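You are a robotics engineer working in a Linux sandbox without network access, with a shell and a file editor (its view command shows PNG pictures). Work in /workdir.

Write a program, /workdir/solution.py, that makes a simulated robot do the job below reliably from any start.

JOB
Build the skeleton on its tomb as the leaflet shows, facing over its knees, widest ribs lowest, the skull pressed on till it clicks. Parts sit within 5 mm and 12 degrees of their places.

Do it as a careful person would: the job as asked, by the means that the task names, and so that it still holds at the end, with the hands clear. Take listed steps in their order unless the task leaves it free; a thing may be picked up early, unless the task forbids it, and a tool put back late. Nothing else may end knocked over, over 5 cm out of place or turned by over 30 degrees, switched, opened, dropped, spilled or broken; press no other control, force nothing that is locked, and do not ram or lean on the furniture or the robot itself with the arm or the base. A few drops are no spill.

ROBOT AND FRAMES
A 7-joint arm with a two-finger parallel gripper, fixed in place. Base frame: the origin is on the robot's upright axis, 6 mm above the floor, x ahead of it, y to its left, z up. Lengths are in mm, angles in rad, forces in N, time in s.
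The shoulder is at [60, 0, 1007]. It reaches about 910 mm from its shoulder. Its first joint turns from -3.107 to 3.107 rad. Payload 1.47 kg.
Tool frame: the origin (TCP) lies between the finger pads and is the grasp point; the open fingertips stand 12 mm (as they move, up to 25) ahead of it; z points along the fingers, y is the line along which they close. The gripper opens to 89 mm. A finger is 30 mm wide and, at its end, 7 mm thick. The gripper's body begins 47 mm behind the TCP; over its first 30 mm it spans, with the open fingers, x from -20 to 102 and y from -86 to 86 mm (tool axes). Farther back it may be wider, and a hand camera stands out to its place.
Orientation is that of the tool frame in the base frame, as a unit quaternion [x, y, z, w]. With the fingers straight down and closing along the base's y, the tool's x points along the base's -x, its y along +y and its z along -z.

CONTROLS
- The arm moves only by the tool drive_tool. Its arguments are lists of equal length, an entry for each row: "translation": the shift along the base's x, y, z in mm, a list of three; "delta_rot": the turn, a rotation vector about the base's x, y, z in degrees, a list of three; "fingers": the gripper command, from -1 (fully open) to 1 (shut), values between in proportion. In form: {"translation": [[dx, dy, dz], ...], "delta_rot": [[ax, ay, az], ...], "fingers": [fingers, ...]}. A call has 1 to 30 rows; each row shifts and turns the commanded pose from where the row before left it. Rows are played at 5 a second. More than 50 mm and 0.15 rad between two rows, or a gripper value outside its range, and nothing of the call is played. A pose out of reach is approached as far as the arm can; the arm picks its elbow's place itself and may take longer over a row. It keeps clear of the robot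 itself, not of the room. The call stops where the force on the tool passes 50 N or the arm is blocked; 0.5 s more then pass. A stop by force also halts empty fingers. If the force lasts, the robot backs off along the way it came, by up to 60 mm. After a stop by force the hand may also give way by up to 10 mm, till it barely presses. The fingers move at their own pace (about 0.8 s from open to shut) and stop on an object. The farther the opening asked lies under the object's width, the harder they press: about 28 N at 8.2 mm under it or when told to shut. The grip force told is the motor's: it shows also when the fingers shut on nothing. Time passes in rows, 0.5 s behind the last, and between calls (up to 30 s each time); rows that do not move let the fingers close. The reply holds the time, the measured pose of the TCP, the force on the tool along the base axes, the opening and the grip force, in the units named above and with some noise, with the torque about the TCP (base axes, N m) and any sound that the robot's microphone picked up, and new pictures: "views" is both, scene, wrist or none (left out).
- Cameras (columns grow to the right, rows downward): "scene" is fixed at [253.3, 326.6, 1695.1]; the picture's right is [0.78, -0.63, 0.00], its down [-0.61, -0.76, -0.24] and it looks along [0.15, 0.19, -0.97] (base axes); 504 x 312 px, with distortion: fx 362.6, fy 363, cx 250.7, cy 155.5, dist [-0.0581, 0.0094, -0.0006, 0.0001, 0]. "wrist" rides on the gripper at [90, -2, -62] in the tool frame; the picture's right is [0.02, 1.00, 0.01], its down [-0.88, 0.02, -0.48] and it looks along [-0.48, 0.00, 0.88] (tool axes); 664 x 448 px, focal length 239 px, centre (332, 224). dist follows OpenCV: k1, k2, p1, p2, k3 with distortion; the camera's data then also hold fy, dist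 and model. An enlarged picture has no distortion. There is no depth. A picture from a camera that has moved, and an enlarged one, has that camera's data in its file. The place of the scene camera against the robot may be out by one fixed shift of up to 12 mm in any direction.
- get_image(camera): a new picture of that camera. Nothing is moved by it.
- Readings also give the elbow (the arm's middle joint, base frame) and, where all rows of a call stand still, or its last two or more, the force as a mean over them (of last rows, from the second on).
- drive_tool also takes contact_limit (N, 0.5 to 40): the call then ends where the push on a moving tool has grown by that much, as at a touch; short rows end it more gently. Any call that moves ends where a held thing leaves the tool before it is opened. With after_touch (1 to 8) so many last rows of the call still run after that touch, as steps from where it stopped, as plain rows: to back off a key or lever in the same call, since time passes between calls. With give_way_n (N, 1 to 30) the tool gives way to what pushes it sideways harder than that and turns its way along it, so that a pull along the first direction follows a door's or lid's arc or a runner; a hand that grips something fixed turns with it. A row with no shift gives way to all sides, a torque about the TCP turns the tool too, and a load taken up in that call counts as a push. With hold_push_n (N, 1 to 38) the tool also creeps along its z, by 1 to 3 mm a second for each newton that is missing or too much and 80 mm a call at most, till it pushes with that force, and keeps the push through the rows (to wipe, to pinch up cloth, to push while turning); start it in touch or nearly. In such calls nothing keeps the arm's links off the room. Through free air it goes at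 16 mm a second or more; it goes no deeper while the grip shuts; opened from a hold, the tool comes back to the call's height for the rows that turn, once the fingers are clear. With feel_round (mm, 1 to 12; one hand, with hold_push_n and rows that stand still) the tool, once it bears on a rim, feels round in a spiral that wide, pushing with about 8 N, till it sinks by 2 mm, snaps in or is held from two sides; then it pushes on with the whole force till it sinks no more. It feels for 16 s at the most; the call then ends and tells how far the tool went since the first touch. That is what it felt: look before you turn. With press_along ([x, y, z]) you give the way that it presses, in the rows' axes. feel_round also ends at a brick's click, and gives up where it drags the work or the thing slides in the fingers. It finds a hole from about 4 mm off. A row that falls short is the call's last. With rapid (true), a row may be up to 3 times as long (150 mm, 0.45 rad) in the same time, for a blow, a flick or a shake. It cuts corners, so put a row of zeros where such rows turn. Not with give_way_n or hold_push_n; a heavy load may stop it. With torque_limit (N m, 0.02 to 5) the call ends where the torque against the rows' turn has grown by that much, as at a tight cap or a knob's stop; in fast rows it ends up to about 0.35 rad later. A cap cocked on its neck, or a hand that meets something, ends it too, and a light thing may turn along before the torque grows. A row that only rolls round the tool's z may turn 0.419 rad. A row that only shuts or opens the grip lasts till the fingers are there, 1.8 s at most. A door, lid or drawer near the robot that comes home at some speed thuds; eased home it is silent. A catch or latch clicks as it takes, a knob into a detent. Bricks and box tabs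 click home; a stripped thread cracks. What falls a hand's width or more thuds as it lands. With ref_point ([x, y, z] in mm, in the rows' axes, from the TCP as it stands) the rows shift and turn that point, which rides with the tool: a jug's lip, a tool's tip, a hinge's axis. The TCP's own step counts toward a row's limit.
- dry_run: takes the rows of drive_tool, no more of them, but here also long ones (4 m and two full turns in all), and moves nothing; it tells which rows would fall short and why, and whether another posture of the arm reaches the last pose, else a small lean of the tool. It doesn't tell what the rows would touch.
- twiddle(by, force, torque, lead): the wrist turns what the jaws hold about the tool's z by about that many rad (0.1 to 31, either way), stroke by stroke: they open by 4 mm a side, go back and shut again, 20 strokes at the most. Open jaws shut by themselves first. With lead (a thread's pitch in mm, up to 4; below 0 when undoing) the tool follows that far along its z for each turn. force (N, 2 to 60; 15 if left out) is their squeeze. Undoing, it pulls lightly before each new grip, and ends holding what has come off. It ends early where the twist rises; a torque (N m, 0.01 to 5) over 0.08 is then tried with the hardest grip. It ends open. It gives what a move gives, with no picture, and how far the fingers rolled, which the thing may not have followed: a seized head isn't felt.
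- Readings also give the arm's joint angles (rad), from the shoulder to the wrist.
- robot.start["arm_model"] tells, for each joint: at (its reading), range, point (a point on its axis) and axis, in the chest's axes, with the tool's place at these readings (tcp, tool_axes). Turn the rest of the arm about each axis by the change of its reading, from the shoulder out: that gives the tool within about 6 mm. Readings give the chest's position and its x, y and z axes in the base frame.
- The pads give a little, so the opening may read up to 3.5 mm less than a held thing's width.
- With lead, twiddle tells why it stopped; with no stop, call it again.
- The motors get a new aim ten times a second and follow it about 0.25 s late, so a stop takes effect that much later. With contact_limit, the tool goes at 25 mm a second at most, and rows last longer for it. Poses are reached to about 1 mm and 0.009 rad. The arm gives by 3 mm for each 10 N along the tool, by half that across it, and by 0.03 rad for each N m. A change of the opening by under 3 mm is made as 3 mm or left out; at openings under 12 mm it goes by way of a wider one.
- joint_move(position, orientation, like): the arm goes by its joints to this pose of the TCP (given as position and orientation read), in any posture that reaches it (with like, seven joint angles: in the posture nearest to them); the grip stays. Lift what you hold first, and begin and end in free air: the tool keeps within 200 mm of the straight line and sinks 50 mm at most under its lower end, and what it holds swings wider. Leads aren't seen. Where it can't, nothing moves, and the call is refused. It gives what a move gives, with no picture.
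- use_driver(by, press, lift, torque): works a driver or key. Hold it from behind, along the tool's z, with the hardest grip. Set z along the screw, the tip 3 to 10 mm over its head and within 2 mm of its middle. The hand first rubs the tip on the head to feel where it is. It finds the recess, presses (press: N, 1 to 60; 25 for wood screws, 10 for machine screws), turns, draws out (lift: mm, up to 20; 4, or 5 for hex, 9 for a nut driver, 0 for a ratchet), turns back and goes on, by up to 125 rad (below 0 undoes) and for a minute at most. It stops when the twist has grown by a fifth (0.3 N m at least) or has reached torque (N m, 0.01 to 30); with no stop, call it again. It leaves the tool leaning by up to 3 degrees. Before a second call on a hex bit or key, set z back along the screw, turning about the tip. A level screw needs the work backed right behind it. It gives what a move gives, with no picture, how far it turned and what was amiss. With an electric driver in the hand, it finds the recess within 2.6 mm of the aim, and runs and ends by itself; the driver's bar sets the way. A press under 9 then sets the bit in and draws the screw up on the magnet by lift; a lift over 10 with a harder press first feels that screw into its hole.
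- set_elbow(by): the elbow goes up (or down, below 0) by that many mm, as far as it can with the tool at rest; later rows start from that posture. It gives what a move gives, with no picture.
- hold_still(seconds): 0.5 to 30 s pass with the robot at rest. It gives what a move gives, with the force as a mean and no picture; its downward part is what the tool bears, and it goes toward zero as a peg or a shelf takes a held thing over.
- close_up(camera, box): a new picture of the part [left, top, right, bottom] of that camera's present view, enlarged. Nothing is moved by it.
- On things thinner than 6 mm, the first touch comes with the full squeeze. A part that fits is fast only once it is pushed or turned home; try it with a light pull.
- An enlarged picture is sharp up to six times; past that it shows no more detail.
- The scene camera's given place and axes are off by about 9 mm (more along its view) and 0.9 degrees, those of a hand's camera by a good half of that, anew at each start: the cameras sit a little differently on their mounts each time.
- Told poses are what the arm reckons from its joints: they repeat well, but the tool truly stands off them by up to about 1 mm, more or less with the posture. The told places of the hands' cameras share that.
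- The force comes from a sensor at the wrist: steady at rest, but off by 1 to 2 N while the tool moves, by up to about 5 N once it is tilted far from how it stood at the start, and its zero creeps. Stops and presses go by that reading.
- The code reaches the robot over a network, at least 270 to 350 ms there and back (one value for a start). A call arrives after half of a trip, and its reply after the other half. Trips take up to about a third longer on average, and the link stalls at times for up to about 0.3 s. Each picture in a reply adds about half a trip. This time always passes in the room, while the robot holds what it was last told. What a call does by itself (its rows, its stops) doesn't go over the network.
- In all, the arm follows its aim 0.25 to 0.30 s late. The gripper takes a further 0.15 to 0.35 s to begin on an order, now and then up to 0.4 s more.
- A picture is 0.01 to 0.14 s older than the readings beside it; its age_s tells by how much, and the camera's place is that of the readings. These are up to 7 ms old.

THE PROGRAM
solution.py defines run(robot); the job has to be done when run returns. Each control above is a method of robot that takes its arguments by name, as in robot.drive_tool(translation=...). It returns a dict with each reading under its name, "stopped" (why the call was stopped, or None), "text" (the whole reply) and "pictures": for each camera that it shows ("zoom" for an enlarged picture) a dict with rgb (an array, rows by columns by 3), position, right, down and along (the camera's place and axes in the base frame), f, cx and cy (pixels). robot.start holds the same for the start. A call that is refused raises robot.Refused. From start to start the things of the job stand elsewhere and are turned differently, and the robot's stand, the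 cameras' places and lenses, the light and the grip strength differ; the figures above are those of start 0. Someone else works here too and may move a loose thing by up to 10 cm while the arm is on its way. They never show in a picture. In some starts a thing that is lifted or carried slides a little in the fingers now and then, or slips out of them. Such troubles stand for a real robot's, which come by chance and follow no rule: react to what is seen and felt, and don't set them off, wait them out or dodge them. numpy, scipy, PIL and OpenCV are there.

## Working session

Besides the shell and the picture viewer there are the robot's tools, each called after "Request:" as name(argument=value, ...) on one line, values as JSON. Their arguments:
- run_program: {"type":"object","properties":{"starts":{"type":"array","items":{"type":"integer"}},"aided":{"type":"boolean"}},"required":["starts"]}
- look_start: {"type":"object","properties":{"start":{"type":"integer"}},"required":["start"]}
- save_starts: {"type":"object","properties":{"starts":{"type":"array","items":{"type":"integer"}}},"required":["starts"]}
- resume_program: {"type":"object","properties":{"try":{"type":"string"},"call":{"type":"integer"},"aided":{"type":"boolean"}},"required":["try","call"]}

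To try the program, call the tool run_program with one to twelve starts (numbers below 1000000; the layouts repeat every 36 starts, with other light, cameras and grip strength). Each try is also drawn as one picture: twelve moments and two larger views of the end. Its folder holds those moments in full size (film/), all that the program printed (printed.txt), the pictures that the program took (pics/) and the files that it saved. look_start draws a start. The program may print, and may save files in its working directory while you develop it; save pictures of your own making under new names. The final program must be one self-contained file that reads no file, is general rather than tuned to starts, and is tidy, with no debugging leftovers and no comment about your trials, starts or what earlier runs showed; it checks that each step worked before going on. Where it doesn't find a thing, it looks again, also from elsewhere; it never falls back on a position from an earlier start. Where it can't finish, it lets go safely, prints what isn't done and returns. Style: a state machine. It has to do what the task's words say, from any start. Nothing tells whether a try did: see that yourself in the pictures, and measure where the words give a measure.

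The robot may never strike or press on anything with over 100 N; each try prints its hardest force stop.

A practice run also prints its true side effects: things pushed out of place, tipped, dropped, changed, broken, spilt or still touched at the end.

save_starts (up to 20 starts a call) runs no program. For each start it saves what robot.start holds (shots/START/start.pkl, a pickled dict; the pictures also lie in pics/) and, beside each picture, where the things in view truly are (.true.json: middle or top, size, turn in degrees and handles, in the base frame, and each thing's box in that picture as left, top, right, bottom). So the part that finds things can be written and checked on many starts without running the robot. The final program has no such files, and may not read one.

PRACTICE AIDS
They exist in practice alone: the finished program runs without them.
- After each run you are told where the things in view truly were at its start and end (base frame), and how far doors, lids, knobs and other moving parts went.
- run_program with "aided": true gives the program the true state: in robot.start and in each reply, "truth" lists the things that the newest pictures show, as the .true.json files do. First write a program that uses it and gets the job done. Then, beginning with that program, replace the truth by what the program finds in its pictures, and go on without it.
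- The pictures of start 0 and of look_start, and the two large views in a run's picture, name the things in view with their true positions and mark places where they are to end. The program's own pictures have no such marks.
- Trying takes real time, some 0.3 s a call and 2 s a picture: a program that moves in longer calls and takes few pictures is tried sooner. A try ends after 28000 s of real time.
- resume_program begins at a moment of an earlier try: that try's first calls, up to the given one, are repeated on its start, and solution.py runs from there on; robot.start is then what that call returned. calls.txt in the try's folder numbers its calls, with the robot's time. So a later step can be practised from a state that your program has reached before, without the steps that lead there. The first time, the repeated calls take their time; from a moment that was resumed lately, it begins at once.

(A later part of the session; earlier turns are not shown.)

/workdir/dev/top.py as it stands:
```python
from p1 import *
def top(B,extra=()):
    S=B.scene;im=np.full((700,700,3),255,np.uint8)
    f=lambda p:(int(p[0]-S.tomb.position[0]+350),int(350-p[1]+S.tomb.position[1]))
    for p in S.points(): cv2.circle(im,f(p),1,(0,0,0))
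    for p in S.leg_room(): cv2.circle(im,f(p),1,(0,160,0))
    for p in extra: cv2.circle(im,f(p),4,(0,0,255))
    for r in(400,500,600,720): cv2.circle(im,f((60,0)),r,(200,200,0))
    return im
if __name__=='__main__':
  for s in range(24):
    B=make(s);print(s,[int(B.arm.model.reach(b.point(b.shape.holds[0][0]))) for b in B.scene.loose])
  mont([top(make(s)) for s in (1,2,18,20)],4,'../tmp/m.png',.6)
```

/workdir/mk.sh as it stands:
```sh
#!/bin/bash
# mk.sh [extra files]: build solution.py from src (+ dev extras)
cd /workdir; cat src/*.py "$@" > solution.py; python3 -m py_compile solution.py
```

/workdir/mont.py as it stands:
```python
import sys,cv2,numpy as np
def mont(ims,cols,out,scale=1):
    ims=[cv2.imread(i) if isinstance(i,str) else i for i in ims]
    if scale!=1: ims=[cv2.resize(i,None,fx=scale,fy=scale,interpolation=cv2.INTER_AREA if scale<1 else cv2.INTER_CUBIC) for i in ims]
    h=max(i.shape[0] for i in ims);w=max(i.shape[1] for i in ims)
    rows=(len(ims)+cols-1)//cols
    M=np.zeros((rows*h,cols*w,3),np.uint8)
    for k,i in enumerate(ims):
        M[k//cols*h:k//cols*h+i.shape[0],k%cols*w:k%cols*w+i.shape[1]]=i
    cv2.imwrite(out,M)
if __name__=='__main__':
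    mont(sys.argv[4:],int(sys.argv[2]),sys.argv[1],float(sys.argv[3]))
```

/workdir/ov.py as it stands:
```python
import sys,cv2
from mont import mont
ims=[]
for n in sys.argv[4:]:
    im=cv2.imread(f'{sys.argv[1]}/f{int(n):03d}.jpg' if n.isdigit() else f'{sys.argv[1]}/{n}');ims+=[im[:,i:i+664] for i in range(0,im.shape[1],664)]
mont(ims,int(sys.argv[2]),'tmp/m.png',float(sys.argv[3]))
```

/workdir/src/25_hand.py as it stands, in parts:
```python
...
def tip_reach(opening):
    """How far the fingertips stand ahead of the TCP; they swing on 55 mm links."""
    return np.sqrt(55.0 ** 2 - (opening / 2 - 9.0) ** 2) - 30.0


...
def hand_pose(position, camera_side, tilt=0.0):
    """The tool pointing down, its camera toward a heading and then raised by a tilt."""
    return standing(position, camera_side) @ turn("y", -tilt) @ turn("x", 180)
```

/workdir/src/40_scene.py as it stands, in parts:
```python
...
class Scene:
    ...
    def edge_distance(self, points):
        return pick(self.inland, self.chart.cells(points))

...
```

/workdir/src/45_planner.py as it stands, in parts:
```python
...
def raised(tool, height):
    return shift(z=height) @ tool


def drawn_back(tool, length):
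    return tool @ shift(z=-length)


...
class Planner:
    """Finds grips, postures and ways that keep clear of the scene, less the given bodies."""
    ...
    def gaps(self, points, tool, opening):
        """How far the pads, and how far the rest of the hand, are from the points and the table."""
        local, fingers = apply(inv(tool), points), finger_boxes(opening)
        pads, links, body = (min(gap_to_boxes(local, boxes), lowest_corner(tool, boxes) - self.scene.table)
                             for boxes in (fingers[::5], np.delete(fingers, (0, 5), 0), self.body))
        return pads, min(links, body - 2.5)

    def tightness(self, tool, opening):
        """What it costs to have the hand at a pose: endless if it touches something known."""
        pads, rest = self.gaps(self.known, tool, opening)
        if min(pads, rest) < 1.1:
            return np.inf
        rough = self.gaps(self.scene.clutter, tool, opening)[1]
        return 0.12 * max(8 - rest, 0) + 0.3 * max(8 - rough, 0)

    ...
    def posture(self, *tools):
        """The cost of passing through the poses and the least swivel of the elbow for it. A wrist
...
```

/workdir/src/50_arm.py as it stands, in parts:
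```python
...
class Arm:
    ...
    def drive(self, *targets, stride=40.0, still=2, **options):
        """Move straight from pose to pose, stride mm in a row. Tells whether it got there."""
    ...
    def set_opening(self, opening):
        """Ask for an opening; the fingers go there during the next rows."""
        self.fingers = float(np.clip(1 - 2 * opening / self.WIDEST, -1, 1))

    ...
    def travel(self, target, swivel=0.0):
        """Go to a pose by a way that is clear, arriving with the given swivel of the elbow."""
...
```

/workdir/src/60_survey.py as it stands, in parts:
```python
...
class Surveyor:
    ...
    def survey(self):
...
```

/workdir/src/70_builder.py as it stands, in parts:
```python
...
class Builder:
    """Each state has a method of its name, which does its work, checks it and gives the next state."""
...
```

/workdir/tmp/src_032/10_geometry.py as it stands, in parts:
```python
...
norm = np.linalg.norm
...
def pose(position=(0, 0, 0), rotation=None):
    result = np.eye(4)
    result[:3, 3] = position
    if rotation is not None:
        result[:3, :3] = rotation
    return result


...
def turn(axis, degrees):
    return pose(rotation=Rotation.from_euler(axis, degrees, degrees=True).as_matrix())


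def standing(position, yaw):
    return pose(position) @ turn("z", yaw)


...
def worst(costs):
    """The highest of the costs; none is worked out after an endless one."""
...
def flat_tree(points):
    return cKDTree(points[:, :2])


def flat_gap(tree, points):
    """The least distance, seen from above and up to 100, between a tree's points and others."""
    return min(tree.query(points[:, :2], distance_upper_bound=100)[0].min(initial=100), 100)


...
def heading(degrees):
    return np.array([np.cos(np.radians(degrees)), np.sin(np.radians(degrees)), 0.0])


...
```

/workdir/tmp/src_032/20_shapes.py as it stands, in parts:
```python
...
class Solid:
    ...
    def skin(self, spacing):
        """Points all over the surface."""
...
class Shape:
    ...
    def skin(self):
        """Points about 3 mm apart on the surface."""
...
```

View /workdir/tmp/m.png

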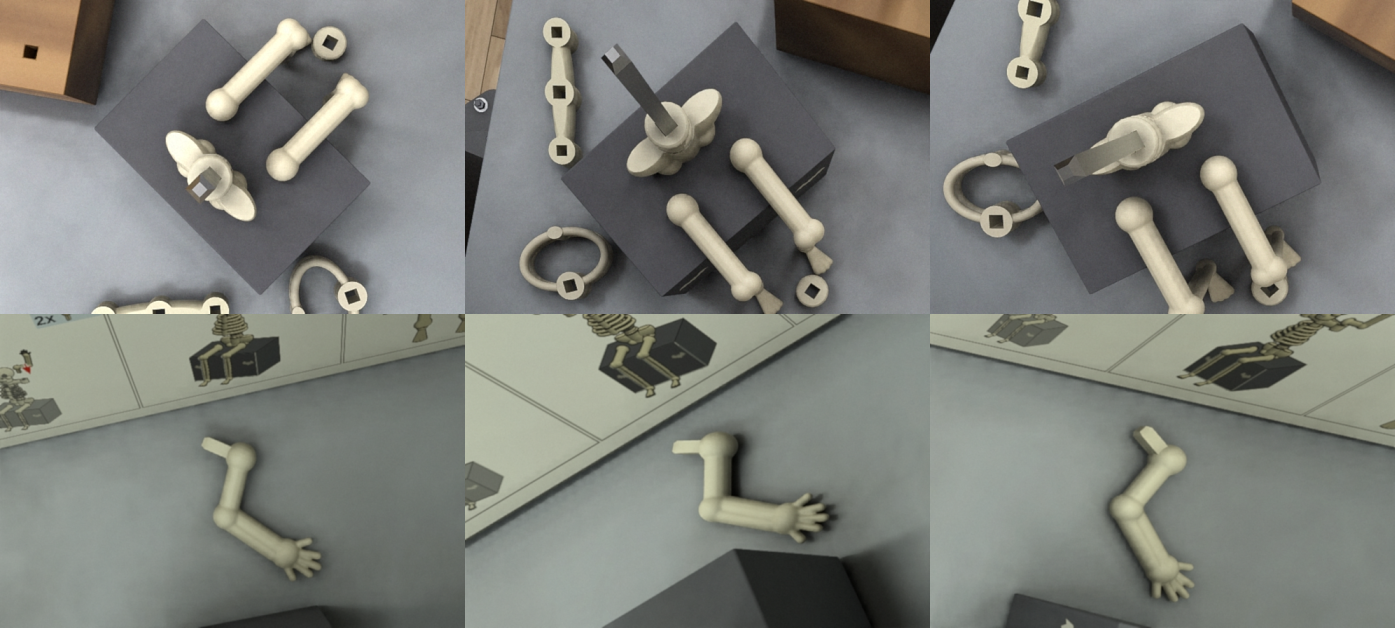

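```bash
cd /workdir && awk '/to 11 cost/{f=1} f' runs/032_start40/log.txt | awk '/fitted/{n++; if(n>2) next} !/fitted/{n=0} {print}' | head -90 | cut -c1-160
```

```text
   plan arm w 10.6 mid [ 5.   0.  10.9] lean 2/4 sw 0.0/0.0 aside 25 to 11 cost 3.79 x [ 1.  -0.   0.1]
[1018s c492] APPROACH step 11
     travel [ 485.  333. 1008.] -> [418. 601. 905.] lean 2 (0.0,) want [ 1.04  1.02  0.    0.68 -0.03  1.46  1.95] got [ 1.06  1.02 -0.04  0.68  0.    1.46  1.9
   fit#736 measure_loose arm 0.97 d [0.5 0.5 0.1] r [ 0.   0.  -0.3] 
[1035s c496] GRIP step 11
   drive True err [ 1.3  0.  -0.3] F [-0.1 -0.6  0.3] op 22.0
   drive True err [0.8 0.  0.1] F [-1.  -1.2  0.5] op 9.9
[1052s c503] CARRY step 11
     travel [420. 600. 871.] -> [577. 431. 979.] lean 5 (0.0,) want [ 0.69  0.69  0.    1.05  0.01  1.32 -0.12] got [ 0.69  0.7   0.01  1.01  0.    1.36 -0.12] 
[1064s c507] AIM step 11
   fit#737 fitted arm 0.52 d [0.1 3.3 0. ] r [-0.1  0.  -4.7] 
   fit#738 fitted arm 0.52 d [-3.3  2.6  1.1] r [ 1.   0.  -4.9] 
[1064s c508] ADAPT step 11
  !! Setback('the arm has slid too far in the fingers')
[1064s c508] RECOVER step 11
   drive True err [ 0.6  0.1 -0.5] F [-3.1 -2.2 11.1] op 10.4
   KEY c527 heard : thud
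   drive True err [ 2.9 -0.6 -0.6] F [-0.5 -0.8  0.4] op 30.4
[1106s c528] SURVEY step 11
     travel [ 576.  429. 1020.] -> [ 495.  352. 1042.] lean 30 () want [ 0.68 -0.08  0.    2.12 -0.    0.58  0.  ] got [ 0.68 -0.07  0.01  2.11 -0.    0.58 -0. 
     travel [ 495.  352. 1042.] -> [ 579.  149. 1042.] lean 30 () want [ 0.28 -0.14  0.    2.19 -0.    0.57  0.  ] got [ 0.28 -0.14 -0.    2.18 -0.    0.58  0. 
     travel [ 579.  149. 1042.] -> [ 426.  163. 1042.] lean 10 () want [ 0.52 -0.28  0.    2.13 -0.18  1.29  1.54] got [ 0.49 -0.29  0.02  2.13 -0.17  1.28  1.5
     travel [ 425.  162. 1042.] -> [ 372.  281. 1042.] lean 0 () want [ 0.73 -0.2   0.    2.04 -0.    1.3   2.09] got [ 0.69 -0.2   0.04  2.04  0.01  1.3   2.08
     travel [ 372.  281. 1042.] -> [ 362.  262. 1042.] lean 30 () want [ 0.72 -0.65  0.    2.6  -0.    0.67  0.  ] got [ 0.71 -0.65  0.    2.6  -0.    0.67  0. 
     travel [ 362.  262. 1042.] -> [ 306.  503. 1042.] lean 30 () want [ 1.12 -0.08  0.    2.12 -0.    0.58  0.  ] got [ 1.05 -0.08  0.07  2.12  0.01  0.58 -0. 
     travel [ 306.  503. 1042.] -> [ 270.  364. 1042.] lean 10 () want [ 0.95 -0.19  0.    2.04  0.18  1.32 -1.71] got [ 0.96 -0.19 -0.01  2.04  0.18  1.32 -1.7
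     travel [ 270.  364. 1042.] -> [ 464.  327. 1042.] lean 20 () want [ 0.54  0.27  0.    1.49  0.31  1.55 -2.09] got [ 0.55  0.27 -0.01  1.5   0.31  1.55 -2.1
   fit#878 find_tomb tomb 0.88 d [0.2 0.1 0. ] r [ 0.  0. -0.] 
     travel [ 465.  327. 1042.] -> [ 550.  408. 1024.] lean 30 () want [ 0.69  0.19  0.    1.84  0.    0.58 -0.  ] got [ 0.75  0.2  -0.06  1.84  0.03  0.59 -0.0
     travel [ 551.  407. 1024.] -> [ 544.  253. 1024.] lean 30 () want [ 0.48 -0.1   0.    2.2   0.    0.52 -0.01] got [ 0.48 -0.1   0.    2.2   0.01  0.52 -0.0
     travel [ 545.  253. 1024.] -> [ 418.  481. 1024.] lean 30 () want [ 0.93  0.07  0.    2.    0.    0.55 -0.01] got [ 0.87  0.07  0.06  2.   -0.01  0.55  0.0
   fit#879 see_place arm 0.10 d [-0.4 -0.1 -0.1] r [2.2 2.6 3.9] 
   fit#880 see_place arm 0.11 d [0.5 0.  3.1] r [-0.2 -2.9 -2. ] 
   fit#881 see_place arm 0.12 d [-0.4 -0.2  0.7] r [0.7 2.5 2.2] 
   fit#882 see_place arm 0.12 d [-0.8 -0.2 -1. ] r [-1.2  2.5 -0.1] 
   fit#883 see_place arm 0.11 d [-0.5  0.1  1.3] r [-0.8  0.9  0.5] 
   fit#884 see_place arm 0.13 d [-0.7  0.1  0.2] r [0.3 1.9 4.1] 
   fit#885 see_place arm 0.11 d [ 0.6 -0.4  2.9] r [-0.7 -0.6  0.9] 
   fit#886 see_place arm 0.12 d [ 0.4 -0.8 -0.4] r [-0.1 -0.2 -0.3] 
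   fit#887 see_place arm 0.10 d [ 0.7 -0.8  0.9] r [-1.5 -1.9 -0.7] 
     travel [ 418.  481. 1025.] -> [ 159.  668. 1047.] lean 10 () want [ 1.42  0.61  0.    1.01  0.    1.35 -0.  ] got [ 1.43  0.6  -0.01  1.02  0.01  1.33 -0. 
   fit#888 find_holder arm 0.17 d [-3.8 -1.8 -0. ] r [-5.1  2.3  7.7] 
   fit#889 find_holder arm 0.14 d [-2.3 -2.5 -0.2] r [-3.3 -8.1  8.9] 
   fit#890 find_holder arm 0.05 d [ 0.9  2.4 -0.2] r [-3.1  1.9  4.7] 
   fit#891 find_holder arm 0.17 d [-2.3 -1.8 -0.3] r [-2.1  4.5 -1.9] 
   fit#892 find_holder arm 0.18 d [-3.1  0.3  0.2] r [-1.3  2.9 -3.8] 
   fit#893 find_holder arm 0.15 d [ 1.1 -1.7 -0. ] r [1.8 2.5 9. ] 
   fit#894 find_holder arm 0.18 d [-1.5 -3.   0. ] r [-2.6  2.2 -2.8] 
   fit#895 find_holder arm 0.11 d [-0.4 -2.4  0.7] r [ 4.  -7.5 11.7] 
     travel [ 158.  667. 1046.] -> [ 511.  555. 1024.] lean 30 () want [ 0.89  0.46  0.    1.46  0.    0.69 -0.  ] got [ 0.88  0.47  0.01  1.46 -0.01  0.7  -0. 
     travel [ 512.  555. 1024.] -> [ 712.  145. 1047.] lean 10 () want [ 0.22  0.57  0.    1.07  0.    1.32 -0.  ] got [ 0.22  0.57  0.    1.07  0.01  1.32 -0.0
     travel [ 712.  144. 1047.] -> [ 668.  277. 1024.] lean 30 () want [ 0.43  0.29  0.    1.71  0.    0.62 -0.  ] got [ 0.4   0.29  0.02  1.71 -0.01  0.62  0. 
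   spot [626.3 446.1 731.6] arm 0.87 [650.7 509.4 740. ] yaw -166 lean 90
   cpu 8.0
[1205s c591] CHOOSE step 11
[1205s c591] NUDGE step 11
     travel [ 668.  276. 1024.] -> [644. 355. 799.] lean 46 () want [0.33 0.91 0.   1.33 0.97 1.04 0.18] got [0.3  0.91 0.04 1.34 0.94 1.03 0.18] c594
   drive True err [ 0.   0.9 -0.3] F [-0.1 -1.7  0.6] op 0.0
   drive True err [-1.   1.8 -0.2] F [ 0.1 -1.7  0.6] op 0.0
   cpu 40.4
[1253s c597] SURVEY step 11
     travel [659. 435. 788.] -> [ 348.  480. 1042.] lean 30 () want [ 1.03 -0.08  0.    2.12 -0.    0.58  0.  ] got [ 0.92 -0.07  0.11  2.11  0.01  0.58 -0.01] 
     travel [ 349.  480. 1042.] -> [ 497.  317. 1042.] lean 30 () want [ 0.63 -0.14  0.    2.19 -0.    0.57  0.  ] got [ 0.69 -0.14 -0.07  2.19 -0.01  0.57  0. 
     travel [ 497.  317. 1042.] -> [ 348.  278. 1042.] lean 10 () want [ 0.87 -0.28  0.    2.13 -0.18  1.29  1.54] got [ 0.83 -0.28  0.04  2.13 -0.17  1.28  1.5
     travel [ 348.  278. 1042.] -> [ 257.  371. 1042.] lean 0 () want [ 1.08 -0.2   0.    2.04 -0.    1.3   2.09] got [ 1.02 -0.2   0.06  2.04  0.01  1.3   2.09
     travel [ 257.  371. 1042.] -> [ 254.  350. 1042.] lean 30 () want [ 1.07 -0.65  0.    2.6  -0.    0.67  0.  ] got [ 1.04 -0.65  0.02  2.6   0.02  0.68 -0.0
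     travel [ 254.  350. 1042.] -> [ 119.  557. 1042.] lean 30 () want [ 1.47 -0.08  0.    2.12 -0.    0.58  0.  ] got [ 1.41 -0.07  0.06  2.11  0.01  0.58 -0.0
     travel [ 118.  557. 1042.] -> [ 133.  413. 1042.] lean 10 () want [ 1.3  -0.19  0.    2.04  0.18  1.32 -1.71] got [ 1.32 -0.2  -0.02  2.04  0.18  1.31 -1.7
     travel [ 134.  413. 1042.] -> [ 328.  446. 1042.] lean 20 () want [ 0.89  0.27  0.    1.49  0.31  1.55 -2.09] got [ 0.86  0.27  0.03  1.49  0.3   1.55 -2.0
     travel [ 328.  446. 1042.] -> [ 502.  377. 1024.] lean 30 () want [ 0.71  0.01  0.    2.07  0.    0.54 -0.01] got [ 0.77  0.01 -0.06  2.08  0.01  0.53 -0.0
   fit#896 find_tomb tomb 0.94 d [-0.2 -0.1  0. ] r [ 0.  0. -0.] 
     travel [ 502.  377. 1024.] -> [ 550.  408. 1024.] lean 30 () want [ 0.69  0.19  0.    1.85  0.    0.58 -0.  ] got [ 0.75  0.19 -0.06  1.85  0.03  0.58 -0.0
     travel [ 550.  408. 1024.] -> [ 496.  291. 1013.] lean 50 () want [ 0.6  -0.21  0.    2.58  0.04 -0.1  -0.04] got [ 0.63 -0.21 -0.05  2.57 -0.06 -0.1   0.0
     travel [ 495.  290. 1013.] -> [ 458.  517. 1047.] lean 10 () want [ 0.92  0.5   0.    1.19  0.    1.28 -0.  ] got [ 0.87  0.5   0.06  1.2  -0.04  1.28  0.0
   fit#897 see_place arm 0.12 d [-0.3  0.3  0.1] r [2.9 0.6 0.9] 
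   fit#898 see_place arm 0.20 d [0.6 0.3 4. ] r [ 0.8 -0.3  4.2] 
   fit#899 see_place arm 0.16 d [-0.3  0.2 -2.7] r [ 1.3 -1.4 -1.9] 
   fit#900 see_place arm 0.15 d [-1.   0.2 -2.9] r [ 1.  -0.8 -1.9] 
   fit#901 see_place arm 0.12 d [-0.7  0.5 -0.3] r [2.1 0.2 1.4] 
   fit#902 see_place arm 0.14 d [-0.9  0.5 -0.5] r [ 2.   1.2 -0.2] 
   fit#903 see_place arm 0.16 d [ 0.7 -0.3  2. ] r [ 0.3 -1.4  1.3] 
   fit#904 see_place arm 0.15 d [ 0.  -0.2 -0. ] r [2.  1.1 0.2] 
   fit#905 see_place arm 0.13 d [ 0.6 -0.8 -0.2] r [-1.5 -3.4 -2.5] 
     travel [ 459.  517. 1047.] -> [ 126.  555. 1024.] lean 30 () want [ 1.45 -0.06  0.    2.15  0.    0.53 -0.01] got [ 1.31 -0.06  0.14  2.15  0.02  0.53 -0.0
   fit#906 find_holder arm 0.05 d [0.8 2.  0.1] r [ 6.1  4.8 -9.9] 
   fit#907 find_holder arm 0.09 d [1.9 0.6 1. ] r [5.6 0.4 3.7] 
   fit#908 find_holder arm 0.10 d [ 0.9 -2.3 -0.4] r [-6.1  1.5 -0.2] 
   fit#909 find_holder arm 0.12 d [-1.1  2.3  0.6] r [ 1.6 -2.4 -5.1] 
   fit#910 find_holder arm 0.11 d [ 0.   1.  -0.1] r [ 7.  -2.4  4.4] 
   fit#911 find_holder arm 0.11 d [ 2.5 -1.5  0.7] r [-8.2 -4.6 -3.3] 
```

```bash
cd /workdir && awk '/fit#737/{f=1} /ADAPT step 11/{f=0} f' runs/032_start40/log.txt | sort -k4 -r | head -3; sed -n 503,530p runs/032_start40/calls.txt | tr '\n' ';'; n=$(awk '/fit#737/{f=1} /ADAPT step 11/{f=0} f' runs/032_start40/log.txt | sort -k4 -r | head -1 | sed -E 's/.*#([0-9]+).*/\1/'); python3 ov.py runs/032_start40 3 0.7 736 737 $n
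```

```text
   fit#796 fitted arm 0.70 d [ 1.7  0.2 -3.5] r [-0.5 -0.  -2.7] 
   fit#749 fitted arm 0.70 d [ -0.8 -12.   -0.6] r [-1.6 -0.  16.4] 
   fit#772 fitted arm 0.69 d [-1.9 -7.6  0.1] r [-3.5 -0.  14.3] 
503 1051.8 s drive_tool;504 1055.5 s drive_tool;505 1059.9 s drive_tool;506 1061.3 s joint_move;507 1064.0 s drive_tool;508 1064.5 s close_up;509 1069.8 s drive_tool;510 1071.6 s drive_tool;511 1073.3 s drive_tool;512 1075.2 s drive_tool;513 1077.0 s drive_tool;514 1078.7 s drive_tool;515 1080.7 s drive_tool;516 1082.4 s drive_tool;517 1084.2 s drive_tool;518 1086.2 s drive_tool;519 1087.9 s drive_tool;520 1089.6 s drive_tool;521 1091.5 s drive_tool;522 1093.2 s drive_tool;523 1095.0 s drive_tool;524 1096.7 s drive_tool;525 1098.7 s drive_tool;526 1100.6 s drive_tool;527 1103.5 s drive_tool;528 1106.0 s drive_tool;529 1108.4 s drive_tool;530 1110.2 s joint_move;
```

View /workdir/tmp/m.png

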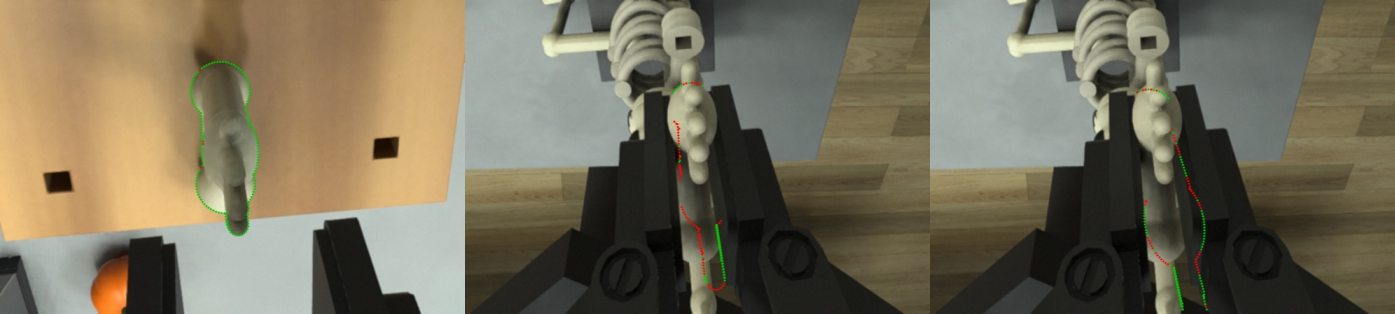

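```bash
cd /workdir && ls runs/032_start40/film; python3 - <<'E'
import cv2,glob,pickle
from mont import mont
d=pickle.load(open('runs/032_start40/f737.pkl','rb'));ims=[cv2.imdecode(d['views'][0]['jpg'],1)[:,:,::-1]]
ims.append(cv2.imread('runs/032_start40/f796.jpg'))
F=sorted(glob.glob('runs/032_start40/film/*'));print(F)
ims+=[cv2.resize(cv2.imread(f),(664,448)) for f in F[3:5]]
mont(ims,2,'tmp/m.png',1)
E
grep -n -A30 "to 10 cost" runs/032_start40/log.txt | grep -v fitted | cut -c1-170
```

```text
00_0s.png
01_73s.png
02_166s.png
03_262s.png
04_516s.png
05_798s.png
06_1127s.png
07_1569s.png
08_2141s.png
09_2500s.png
10_2942s.png
11_3309s.png
['runs/032_start40/film/00_0s.png', 'runs/032_start40/film/01_73s.png', 'runs/032_start40/film/02_166s.png', 'runs/032_start40/film/03_262s.png', 'runs/032_start40/film/04_516s.png', 'runs/032_start40/film/05_798s.png', 'runs/032_start40/film/06_1127s.png', 'runs/032_start40/film/07_1569s.png', 'runs/032_start40/film/08_2141s.png', 'runs/032_start40/film/09_2500s.png', 'runs/032_start40/film/10_2942s.png', 'runs/032_start40/film/11_3309s.png']
956:   plan arm w 10.6 mid [ 0.   0.  13.9] lean 23/20 sw 0.0/0.0 aside 18 to 10 cost 5.06 x [-0.9  0.   0.3]
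957-[931s c460] APPROACH step 10
958-     travel [ 548.  400. 1014.] -> [475. 603. 902.] lean 23 (0.0,) want [ 0.85  1.08  0.    0.63  0.41  1.37 -1.46] got [ 0.82  1.08  0.07  0.63  0.35  1.36 -1.44] c4
959-   fit#727 measure_loose arm 0.99 d [ 0.3 -0.5  0.1] r [ 0.2  0.2 -0.6] 
960-[968s c464] GRIP step 10
961-   drive True err [-0.   1.   0.1] F [-0.2 -0.8  0.3] op 22.0
962-   drive True err [0.1 1.  0.5] F [-0.2 -0.7  0.7] op 9.9
963-[984s c471] CARRY step 10
964-     travel [462. 620. 873.] -> [485. 332. 982.] lean 20 (0.0,) want [ 0.65 -0.01  0.    2.13  0.09  0.68 -0.23] got [ 0.72 -0.01 -0.07  2.13  0.09  0.67 -0.23] c480
965-[1002s c480] AIM step 10
968-   fit#730 measure_seat shoulder bone 0.99 d [0.2 0.5 0.2] r [-0.1  0.5  0.1] 
969-[1002s c482] INSERT step 10
972-   drive True err [-0.2 -0.6  1.4] F [-3.2 -4.   3.9] op 9.9
975-   drive True err [ 0.3  0.2 -0.4] F [-1.  -2.2  0.2] op 9.9
976-[1013s c489] RELEASE step 10
977-   drive True err [0.5 0.5 0.3] F [-0.3 -1.2  0.1] op 18.0
978-   fit#735 release arm 0.90 d [-0.5 -0.1 -0.5] r [ 4.3 -4.5  0.1] 
979-[1018s c492] CHOOSE step 11
980-   cpu 8.3
981-   plan arm w 10.6 mid [ 5.   0.  10.9] lean 2/4 sw 0.0/0.0 aside 25 to 11 cost 3.79 x [ 1.  -0.   0.1]
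982-[1018s c492] APPROACH step 11
983-     travel [ 485.  333. 1008.] -> [418. 601. 905.] lean 2 (0.0,) want [ 1.04  1.02  0.    0.68 -0.03  1.46  1.95] got [ 1.06  1.02 -0.04  0.68  0.    1.46  1.94] c49
984-   fit#736 measure_loose arm 0.97 d [0.5 0.5 0.1] r [ 0.   0.  -0.3] 
985-[1035s c496] GRIP step 11
986-   drive True err [ 1.3  0.  -0.3] F [-0.1 -0.6  0.3] op 22.0
```

View /workdir/tmp/m.png

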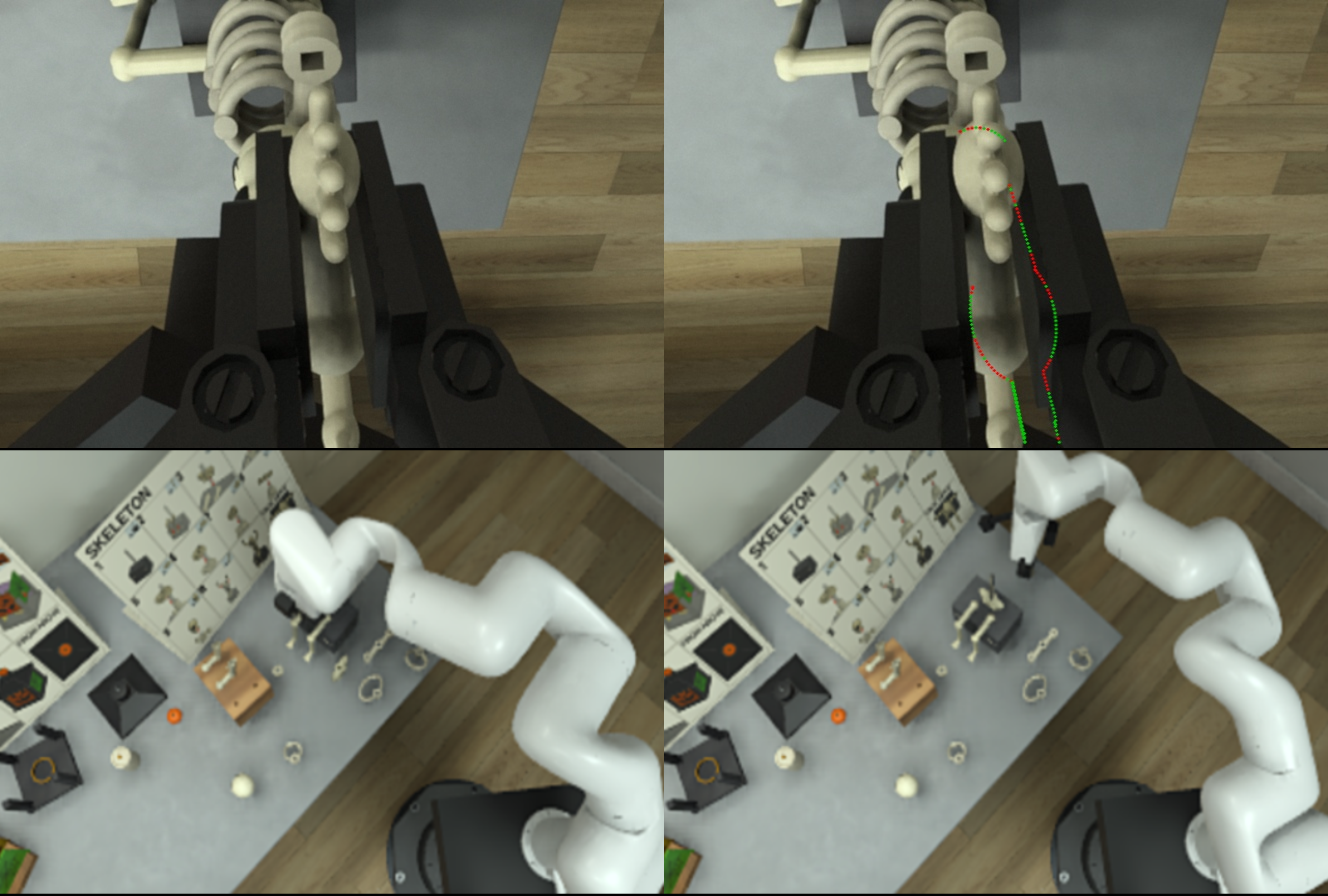

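```bash
cd /workdir && cat dev/p2.py; cat > dev/x_drag.py <<'E'

def run(robot):
    B=Builder(robot);B.survey();arm,S=B.arm,B.scene
    def where(name,near):
        r=robot.get_image(camera='wrist');T=[t for t in r['truth'] if t['name']==name] if isinstance(r['truth'],list) else [t for t in r['truth']['wrist'] if t['name']==name]
        t=min(T,key=lambda t:norm(np.array(t['centre'])-near),default=None);return (np.array(t['centre']),t['yaw'],t['size']) if t else (near*np.nan,0,0)
    for bone in list(S.loose):
        if bone.shape.pegged: continue
        for lean in (0,45):
            P=Planner(arm,S,bone);skin=bone.skin();top=skin[skin[:,2]>skin[:,2].max()-1.5];top=top[np.argmin(norm((top-bone.middle)[:,:2],axis=1))]
            best=None
            for a in range(0,360,20):
                way=heading(a);free=min(flat_gap(flat_tree(P.everything.data),skin+d*way) for d in (20,40));free=min(free,S.edge_distance([top+40*way])[0]-30)
                for tw in (0,180):
                    tool=drawn_back(hand_pose(top,a+tw,0)@turn('x',lean),tip_reach(0))
                    while min(P.gaps(skin,tool,0))<0.3: tool=raised(tool,0.5)
                    tools=[tool,pose(40*way)@tool,raised(tool,50)]
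                    if worst(P.tightness(t,0) for t in tools)<1 and P.posture(*tools)[0]<1 and (best is None or free>best[0]): best=free,tools,way,P.posture(*tools)[1]
            if not best: print(bone.shape.name,lean,'none');continue
            _,tools,way,sw=best
            arm.set_opening(0);arm.travel(tools[2],sw);p0=where(bone.shape.name,bone.middle);f0=arm.force
            arm.drive(raised(tools[0],8),stride=10);arm.drive(raised(tools[0],-5),stride=1,contact_limit=3);arm.drive(still=3);f1=arm.force-f0;dz=arm.tool[2,3]-tools[0][2,3]
            ok=arm.drive(pose(40*way)@arm.aim,stride=4,contact_limit=12);f2=arm.force-f0
            arm.drive(raised(arm.aim,50),stride=10);p1=where(bone.shape.name,bone.middle+20*way)
            print(bone.shape.name,lean,ok,'dz %.1f'%dz,f1.round(1),f2.round(1),'moved',round((p1[0]-p0[0])@way,1),'side',np.cross(p1[0]-p0[0],way)[2].round(1),'yaw',p1[1]-p0[1],p0[2],p1[2])
            if not np.isfinite(p1[0]).all(): break
            bone.pose=standing(p1[0],p1[1]-p0[1])@pose(-p0[0])@bone.pose
E
./mk.sh dev/x_drag.py
```

```text
# offline: recovery plans for fallen bones
from p1 import *
from top import top
BAD=[]
def case(s,step,att,rng):
    B=make(s)
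    if not B: return None
    S=B.scene;B.surveyor.survey=lambda:0;B.skull_home=True
    if B.survey() is State.MOVE_TOMB:
        a,b=Planner(B.arm,S,S.tomb).tomb_move();S.tomb.pose=b@inv(a)@S.tomb.pose
    for st in range(step):
        S.loose.remove(B.candidates()[0]);S.placed[st]=inv(S.tomb.pose)@S.place(st).pose
    bone=B.candidates()[0];tree=flat_tree(S.points(bone));a,b=bone.position,S.place(step).position
    while True:
        p=a+(b-a)*rng.random()+rng.normal(0,35,3);p[2]=S.table
        bone.pose=resting(bone,turn('z',rng.random()*360)@att,p)
        if flat_gap(tree,bone.skin())>3 and S.edge_distance([p])[0]>5: break
    out=[f'g{flat_gap(tree,bone.skin()):.0f}'];t0=time.time()
    while len(out)<6:
        try:
            r=B.choose()
            if r is State.NUDGE: u,v=Planner(B.arm,S,bone).nudge(bone);bone.pose=pose((v-u)[:3,3]*.8)@bone.pose;out.append('N');continue
            p=B.plan;l=f'{lean_of(p.bone.pose@p.grip.tool@DOWN):.0f}/{lean_of(p.goal.pose@p.grip.tool@DOWN):.0f}'
            if p.goal.step is not None: out.append('ok'+l);break
            p.bone.pose=p.goal.pose;out.append(('H' if p.goal.slide else 'A')+l)
            if not p.bone.shape.pegged:
                q=p.bone;L=lean_of(q.pose);m=q.middle;m[2]=S.table;out[-1]+=f'>{L:.0f}'+('^' if q.skin()[:,2].min()>S.table+3 else '')
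                if L>.1: q.pose=resting(q,turn_about(m,unit(np.cross(q.pose[:3,2],UP))*(L-90*round(L/90))*1.)@q.pose,m)
        except Setback as e: out.append('NOWAY');break
    if 'ok' not in out[-1]:
        im=top(B);cv2.putText(im,f'{s} {out[-1]}',(10,40),0,1.2,(0,0,255),2);BAD.append(im)
        for p in bone.skin(): cv2.circle(im,(int(p[0]-S.tomb.position[0]+350),int(350-p[1]+S.tomb.position[1])),1,(0,0,255))
    return ' '.join(out)+(f' {time.time()-t0:.0f}s' if time.time()-t0>10 else '')
C=dict(leg=(1,lambda r:turn('y',r.choice([90,-90]))),arm=(11,lambda r:(lambda q:turn('x',90*q)@turn('z',-4*q))(r.choice([1,-1]))),pelS=(2,lambda r:turn('x',90)),pelU=(2,lambda r:turn('x',180)),
 ver=(4,lambda r:turn('x',90)@turn('z',r.random()*90)),rib=(6,lambda r:np.eye(4)),shoS=(8,lambda r:turn('x',90)),sku=(9,lambda r:turn('x',75)@turn('z',r.random()*360)))
if __name__=='__main__':
  for n in sys.argv[2:]:
    rng=np.random.default_rng(1)
    R=[(s,case(s,C[n][0],C[n][1](rng),rng)) for s in range(0,24,int(sys.argv[1]))];R=[(s,r) for s,r in R if r]
    print(n,sum('ok' in r for s,r in R),'/',len(R),' | '.join(f'{s}: {r}' for s,r in R),flush=True)
    if BAD: mont(BAD[:8],4,f'../tmp/{n}.png',.5);BAD.clear()
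```

Request:
run_program(starts=[0,3], aided=true)

```text
start 0: the program ran to its end; ended at 462 s after 235 calls; force stops 0; side effects: none; picture: runs/033_start0/film.png
truly, at the start (base frame, mm): stone tomb middle [404.0, 500.0, 820.0], turned -55.0 degrees; pelvis middle [270.0, 467.0, 743.0], turned -118.0 degrees; vertebra middle [485.0, 615.0, 739.0], turned -90.0 degrees; vertebra middle [305.0, 521.0, 739.0], turned -53.0 degrees; wide rib ring middle [216.0, 669.0, 740.0], turned -150.0 degrees; middle rib ring middle [442.0, 313.0, 740.0], turned -125.0 degrees; narrow rib ring middle [564.0, 457.0, 740.0], turned 90.0 degrees; shoulder bone middle [506.0, 586.0, 740.0], turned 27.0 degrees; skeleton leg middle [248.0, 603.0, 777.0], turned -46.0 degrees; skeleton arm middle [315.0, 641.0, 826.0], turned -46.0 degrees; skeleton leg middle [280.0, 569.0, 777.0], turned -46.0 degrees; skeleton arm middle [346.0, 670.0, 826.0], turned -46.0 degrees; skull middle [337.0, 389.0, 756.0], turned 44.0 degrees
truly, at the end (base frame, mm): stone tomb middle [404.0, 500.0, 820.0], turned -55.0 degrees; pelvis middle [269.0, 465.0, 743.0], turned -118.0 degrees; vertebra middle [503.0, 621.0, 739.0], turned -90.0 degrees; vertebra middle [308.0, 515.0, 739.0], turned -53.0 degrees; wide rib ring middle [197.0, 654.0, 740.0], turned -150.0 degrees; middle rib ring middle [443.0, 315.0, 740.0], turned -125.0 degrees; narrow rib ring middle [581.0, 466.0, 740.0], turned 90.0 degrees; shoulder bone middle [509.0, 586.0, 740.0], turned 27.0 degrees; skeleton leg middle [248.0, 603.0, 777.0], turned -46.0 degrees; skeleton arm middle [315.0, 641.0, 826.0], turned -46.0 degrees; skeleton leg middle [280.0, 569.0, 777.0], turned -46.0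 degrees; skeleton arm middle [346.0, 670.0, 826.0], turned -46.0 degrees; skull middle [338.0, 389.0, 756.0], turned 41.0 degrees; pumpkin knob middle [188.0, 754.0, 748.0], turned 111.0 degrees; limb holder middle [317.0, 638.0, 767.0], turned -46.0 degrees; battery candle middle [126.0, 826.0, 769.0], turned 120.0 degrees
skull 0 True dz -0.8 [-0.2 -0.1  0.7] [-0.3 -0.1  0.2] moved 0.9 side -0.3 yaw 0.0 [39.0, 42.0, 44.0] [39.0, 42.0, 44.0]
skull 45 True dz -1.1 [-0.3  0.1  0.6] [-0.2  0.1  0.2] moved 0.0 side 0.0 yaw -3.0 [39.0, 42.0, 44.0] [39.0, 42.0, 44.0]
pelvis 0 True dz -0.6 [ 0.1 -0.2  0.4] [-0.1 -0.1  0.2] moved 7.2 side -0.5 yaw 0.0 [56.0, 21.0, 19.0] [56.0, 21.0, 19.0]
pelvis 45 True dz -2.1 [-0.2 -0.   0.5] [-0.1 -0.   0.3] moved 6.4 side -0.1 yaw 0.0 [56.0, 21.0, 19.0] [56.0, 21.0, 19.0]
narrow rib ring 0 True dz -0.8 [-0.2 -0.   0.4] [-0.2  0.   0.2] moved 3.6 side 0.2 yaw 0.0 [36.0, 39.0, 14.0] [36.0, 39.0, 14.0]
narrow rib ring 45 True dz -2.4 [-0.2  0.   0.4] [-0.2  0.2  0. ] moved 16.1 side -0.5 yaw 0.0 [36.0, 39.0, 14.0] [36.0, 39.0, 14.0]
middle rib ring 0 True dz -0.9 [ 0.  -0.   0.1] [ 0.1 -0.   0.2] moved 2.2 side -0.1 yaw 0.0 [46.0, 42.0, 14.0] [46.0, 42.0, 14.0]
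middle rib ring 45 True dz -2.3 [-0.4 -0.1  0.3] [-0.4 -0.1  0.2] moved 0.0 side 0.0 yaw 0.0 [46.0, 42.0, 14.0] [46.0, 42.0, 14.0]
shoulder bone 0 none
shoulder bone 45 True dz -2.6 [-0.1 -0.1  0.5] [0.1 0.1 0.2] moved 3.0 side 0.0 yaw 0.0 [81.0, 17.0, 13.0] [81.0, 17.0, 13.0]
vertebra 0 none
vertebra 45 True dz -2.4 [ 0.  -0.2  0.6] [ 0.  -0.1  0.3] moved 19.0 side 0.5 yaw 0.0 [20.0, 20.0, 11.0] [20.0, 20.0, 11.0]
vertebra 0 True dz -0.3 [-0.1 -0.3  0.6] [-0.1  0.   0.1] moved 1.0 side 0.2 yaw 0.0 [20.0, 20.0, 11.0] [20.0, 20.0, 11.0]
vertebra 45 True dz -2.1 [-0.1  0.   0.6] [0.1 0.2 0.4] moved 5.8 side -0.1 yaw 0.0 [20.0, 20.0, 11.0] [20.0, 20.0, 11.0]
wide rib ring 0 True dz -0.6 [ 0.  -0.1  0.5] [-0.  -0.2  0.4] moved 16.0 side -0.0 yaw 0.0 [55.0, 45.0, 14.0] [55.0, 45.0, 14.0]
wide rib ring 45 True dz -2.0 [ 0.  -0.1  0.5] [-0.  -0.   0.3] moved 15.3 side 0.3 yaw 0.0 [55.0, 45.0, 14.0] [55.0, 45.0, 14.0]

start 3: the program ran to its end; ended at 504 s after 267 calls; force stops 0; side effects: none; picture: runs/033_start3/film.png
truly, at the start (base frame, mm): stone tomb middle [284.0, 417.0, 825.0], turned -58.0 degrees; pelvis middle [408.0, 513.0, 746.0], turned -96.0 degrees; vertebra middle [477.0, 409.0, 742.0], turned -109.0 degrees; vertebra middle [299.0, 252.0, 742.0], turned 137.0 degrees; wide rib ring middle [528.0, 339.0, 743.0], turned 163.0 degrees; middle rib ring middle [359.0, 538.0, 743.0], turned 35.0 degrees; narrow rib ring middle [180.0, 327.0, 743.0], turned 127.0 degrees; shoulder bone middle [399.0, 283.0, 743.0], turned 172.0 degrees; skeleton leg middle [189.0, 527.0, 781.0], turned -34.0 degrees; skeleton arm middle [249.0, 580.0, 831.0], turned -34.0 degrees; skeleton leg middle [229.0, 501.0, 781.0], turned -34.0 degrees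; skeleton arm middle [273.0, 616.0, 831.0], turned -34.0 degrees; skull middle [138.0, 437.0, 759.0], turned -166.0 degrees
truly, at the end (base frame, mm): stone tomb middle [284.0, 417.0, 825.0], turned -58.0 degrees; pelvis middle [411.0, 508.0, 746.0], turned -96.0 degrees; wide rib ring middle [530.0, 350.0, 743.0], turned 163.0 degrees; middle rib ring middle [342.0, 521.0, 743.0], turned 36.0 degrees; narrow rib ring middle [182.0, 345.0, 743.0], turned 127.0 degrees; skeleton leg middle [189.0, 527.0, 781.0], turned -34.0 degrees; skeleton arm middle [249.0, 580.0, 831.0], turned -34.0 degrees; skeleton leg middle [229.0, 501.0, 781.0], turned -34.0 degrees; skeleton arm middle [273.0, 616.0, 831.0], turned -34.0 degrees; skull middle [120.0, 427.0, 754.0], turned 160.0 degrees; limb holder middle [252.0, 577.0, 771.0], turned -34.0 degrees; skeleton leaflet middle [520.0, 620.0, 878.0], turned -41.0 degrees; pumpkin knob middle [164.0, 719.0, 750.0], turned -177.0 degrees; lantern roof middle [226.0, 793.0, 765.0], turned -42.0 degrees; battery candle middle [68.0, 749.0, 770.0], turned 79.0 degrees
skull 0 True dz 0.3 [-0.  -0.2  0.4] [-0.8 -0.7  2.9] moved 22.0 side -6.0 yaw 325.0 [41.0, 44.0, 46.0] [41.0, 44.0, 46.0]
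skull 45 True dz -2.4 [-0.  -0.1  0.3] [-0.1  0.  -0. ] moved 5.6 side 0.5 yaw 1.0 [41.0, 44.0, 46.0] [41.0, 44.0, 46.0]
vertebra 0 True dz 0.7 [-0.1 -0.3  0.4] [-0.2 -0.2  0.1] moved 13.0 side -1.0 yaw 0.0 [21.0, 21.0, 11.0] [21.0, 21.0, 11.0]
vertebra 45 True dz -0.7 [-0.2 -0.   0.6] [-0.1  0.1  0.3] moved 13.0 side -1.0 yaw 0.0 [21.0, 21.0, 11.0] [21.0, 21.0, 11.0]
narrow rib ring 0 True dz 0.6 [-0.2 -0.2  0.5] [-0.3 -0.4  0.3] moved 3.1 side 0.5 yaw 0.0 [37.0, 40.0, 14.0] [37.0, 40.0, 14.0]
narrow rib ring 45 True dz -1.2 [-0.1 -0.   0.3] [-0.1 -0.2  0.2] moved 14.9 side -1.6 yaw 0.0 [37.0, 40.0, 14.0] [37.0, 40.0, 14.0]
pelvis 0 True dz 0.6 [-0.1 -0.4  0.4] [-0.2 -0.2  0. ] moved 6.2 side 1.3 yaw 0.0 [58.0, 21.0, 20.0] [58.0, 21.0, 20.0]
pelvis 45 True dz -0.7 [0.1 0.  0.4] [-0.  -0.   0.1] moved 1.0 side -1.0 yaw 0.0 [58.0, 21.0, 20.0] [58.0, 21.0, 20.0]
shoulder bone 0 True dz 0.7 [-0.1 -0.   0.5] [-0.1 -0.   0.3] moved 2.0 side -0.3 yaw 0.0 [84.0, 18.0, 13.0] [84.0, 18.0, 13.0]
shoulder bone 45 True dz -1.2 [ 0.1 -0.1  0.5] [-0.1 -0.1  0.4] moved 0.0 side 0.0 yaw 0.0 [84.0, 18.0, 13.0] [84.0, 18.0, 13.0]
vertebra 0 True dz 0.7 [-0.2 -0.1  0.5] [-0.2 -0.1  0.2] moved 0.8 side -0.6 yaw 0.0 [21.0, 21.0, 11.0] [21.0, 21.0, 11.0]
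vertebra 45 True dz -1.4 [ 0.  -0.1  1. ] [0.  0.  0.4] moved 1.2 side 0.8 yaw 0.0 [21.0, 21.0, 11.0] [21.0, 21.0, 11.0]
wide rib ring 0 True dz 0.5 [-0.   0.   0.4] [-0.   0.   0.2] moved 3.9 side -0.7 yaw 0.0 [57.0, 46.0, 14.0] [57.0, 46.0, 14.0]
wide rib ring 45 True dz -1.2 [-0.2  0.   0.5] [-0.2 -0.   0.2] moved 7.2 side 0.8 yaw 0.0 [57.0, 46.0, 14.0] [57.0, 46.0, 14.0]
middle rib ring 0 True dz 0.6 [-0.  -0.1  0.3] [ 0.  -0.4  0.2] moved 9.4 side 0.3 yaw 0.0 [47.0, 43.0, 14.0] [47.0, 43.0, 14.0]
middle rib ring 45 True dz 2.2 [-0.2 -0.1  0.6] [-0.2 -0.   0.3] moved 15.0 side 0.8 yaw 1.0 [47.0, 43.0, 14.0] [47.0, 43.0, 14.0]
```

```bash
cd /workdir && python3 - <<'E'
s=open('dev/x_drag.py').read()
s=s.replace("arm.drive(still=3);f1","M=S.scale>1;arm.drive(still=5,hold_push_n=4,press_along=[0,0,-1]) if M else arm.drive(raised(arm.aim,-1.5),still=3);f1")
s=s.replace("ok=arm.drive(pose(40*way)@arm.aim,stride=4,contact_limit=12);f2=arm.force-f0","ok=arm.drive(pose(40*way)@arm.aim,stride=4,**(dict(hold_push_n=4,press_along=[0,0,-1]) if M else dict(contact_limit=12)));f2=arm.force-f0;arm.aim=arm.tool")
s=s.replace(",p0[2],p1[2])",",M)")
open('dev/x_drag.py','w').write(s)
E
./mk.sh dev/x_drag.py
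```

```text
(no output)
```

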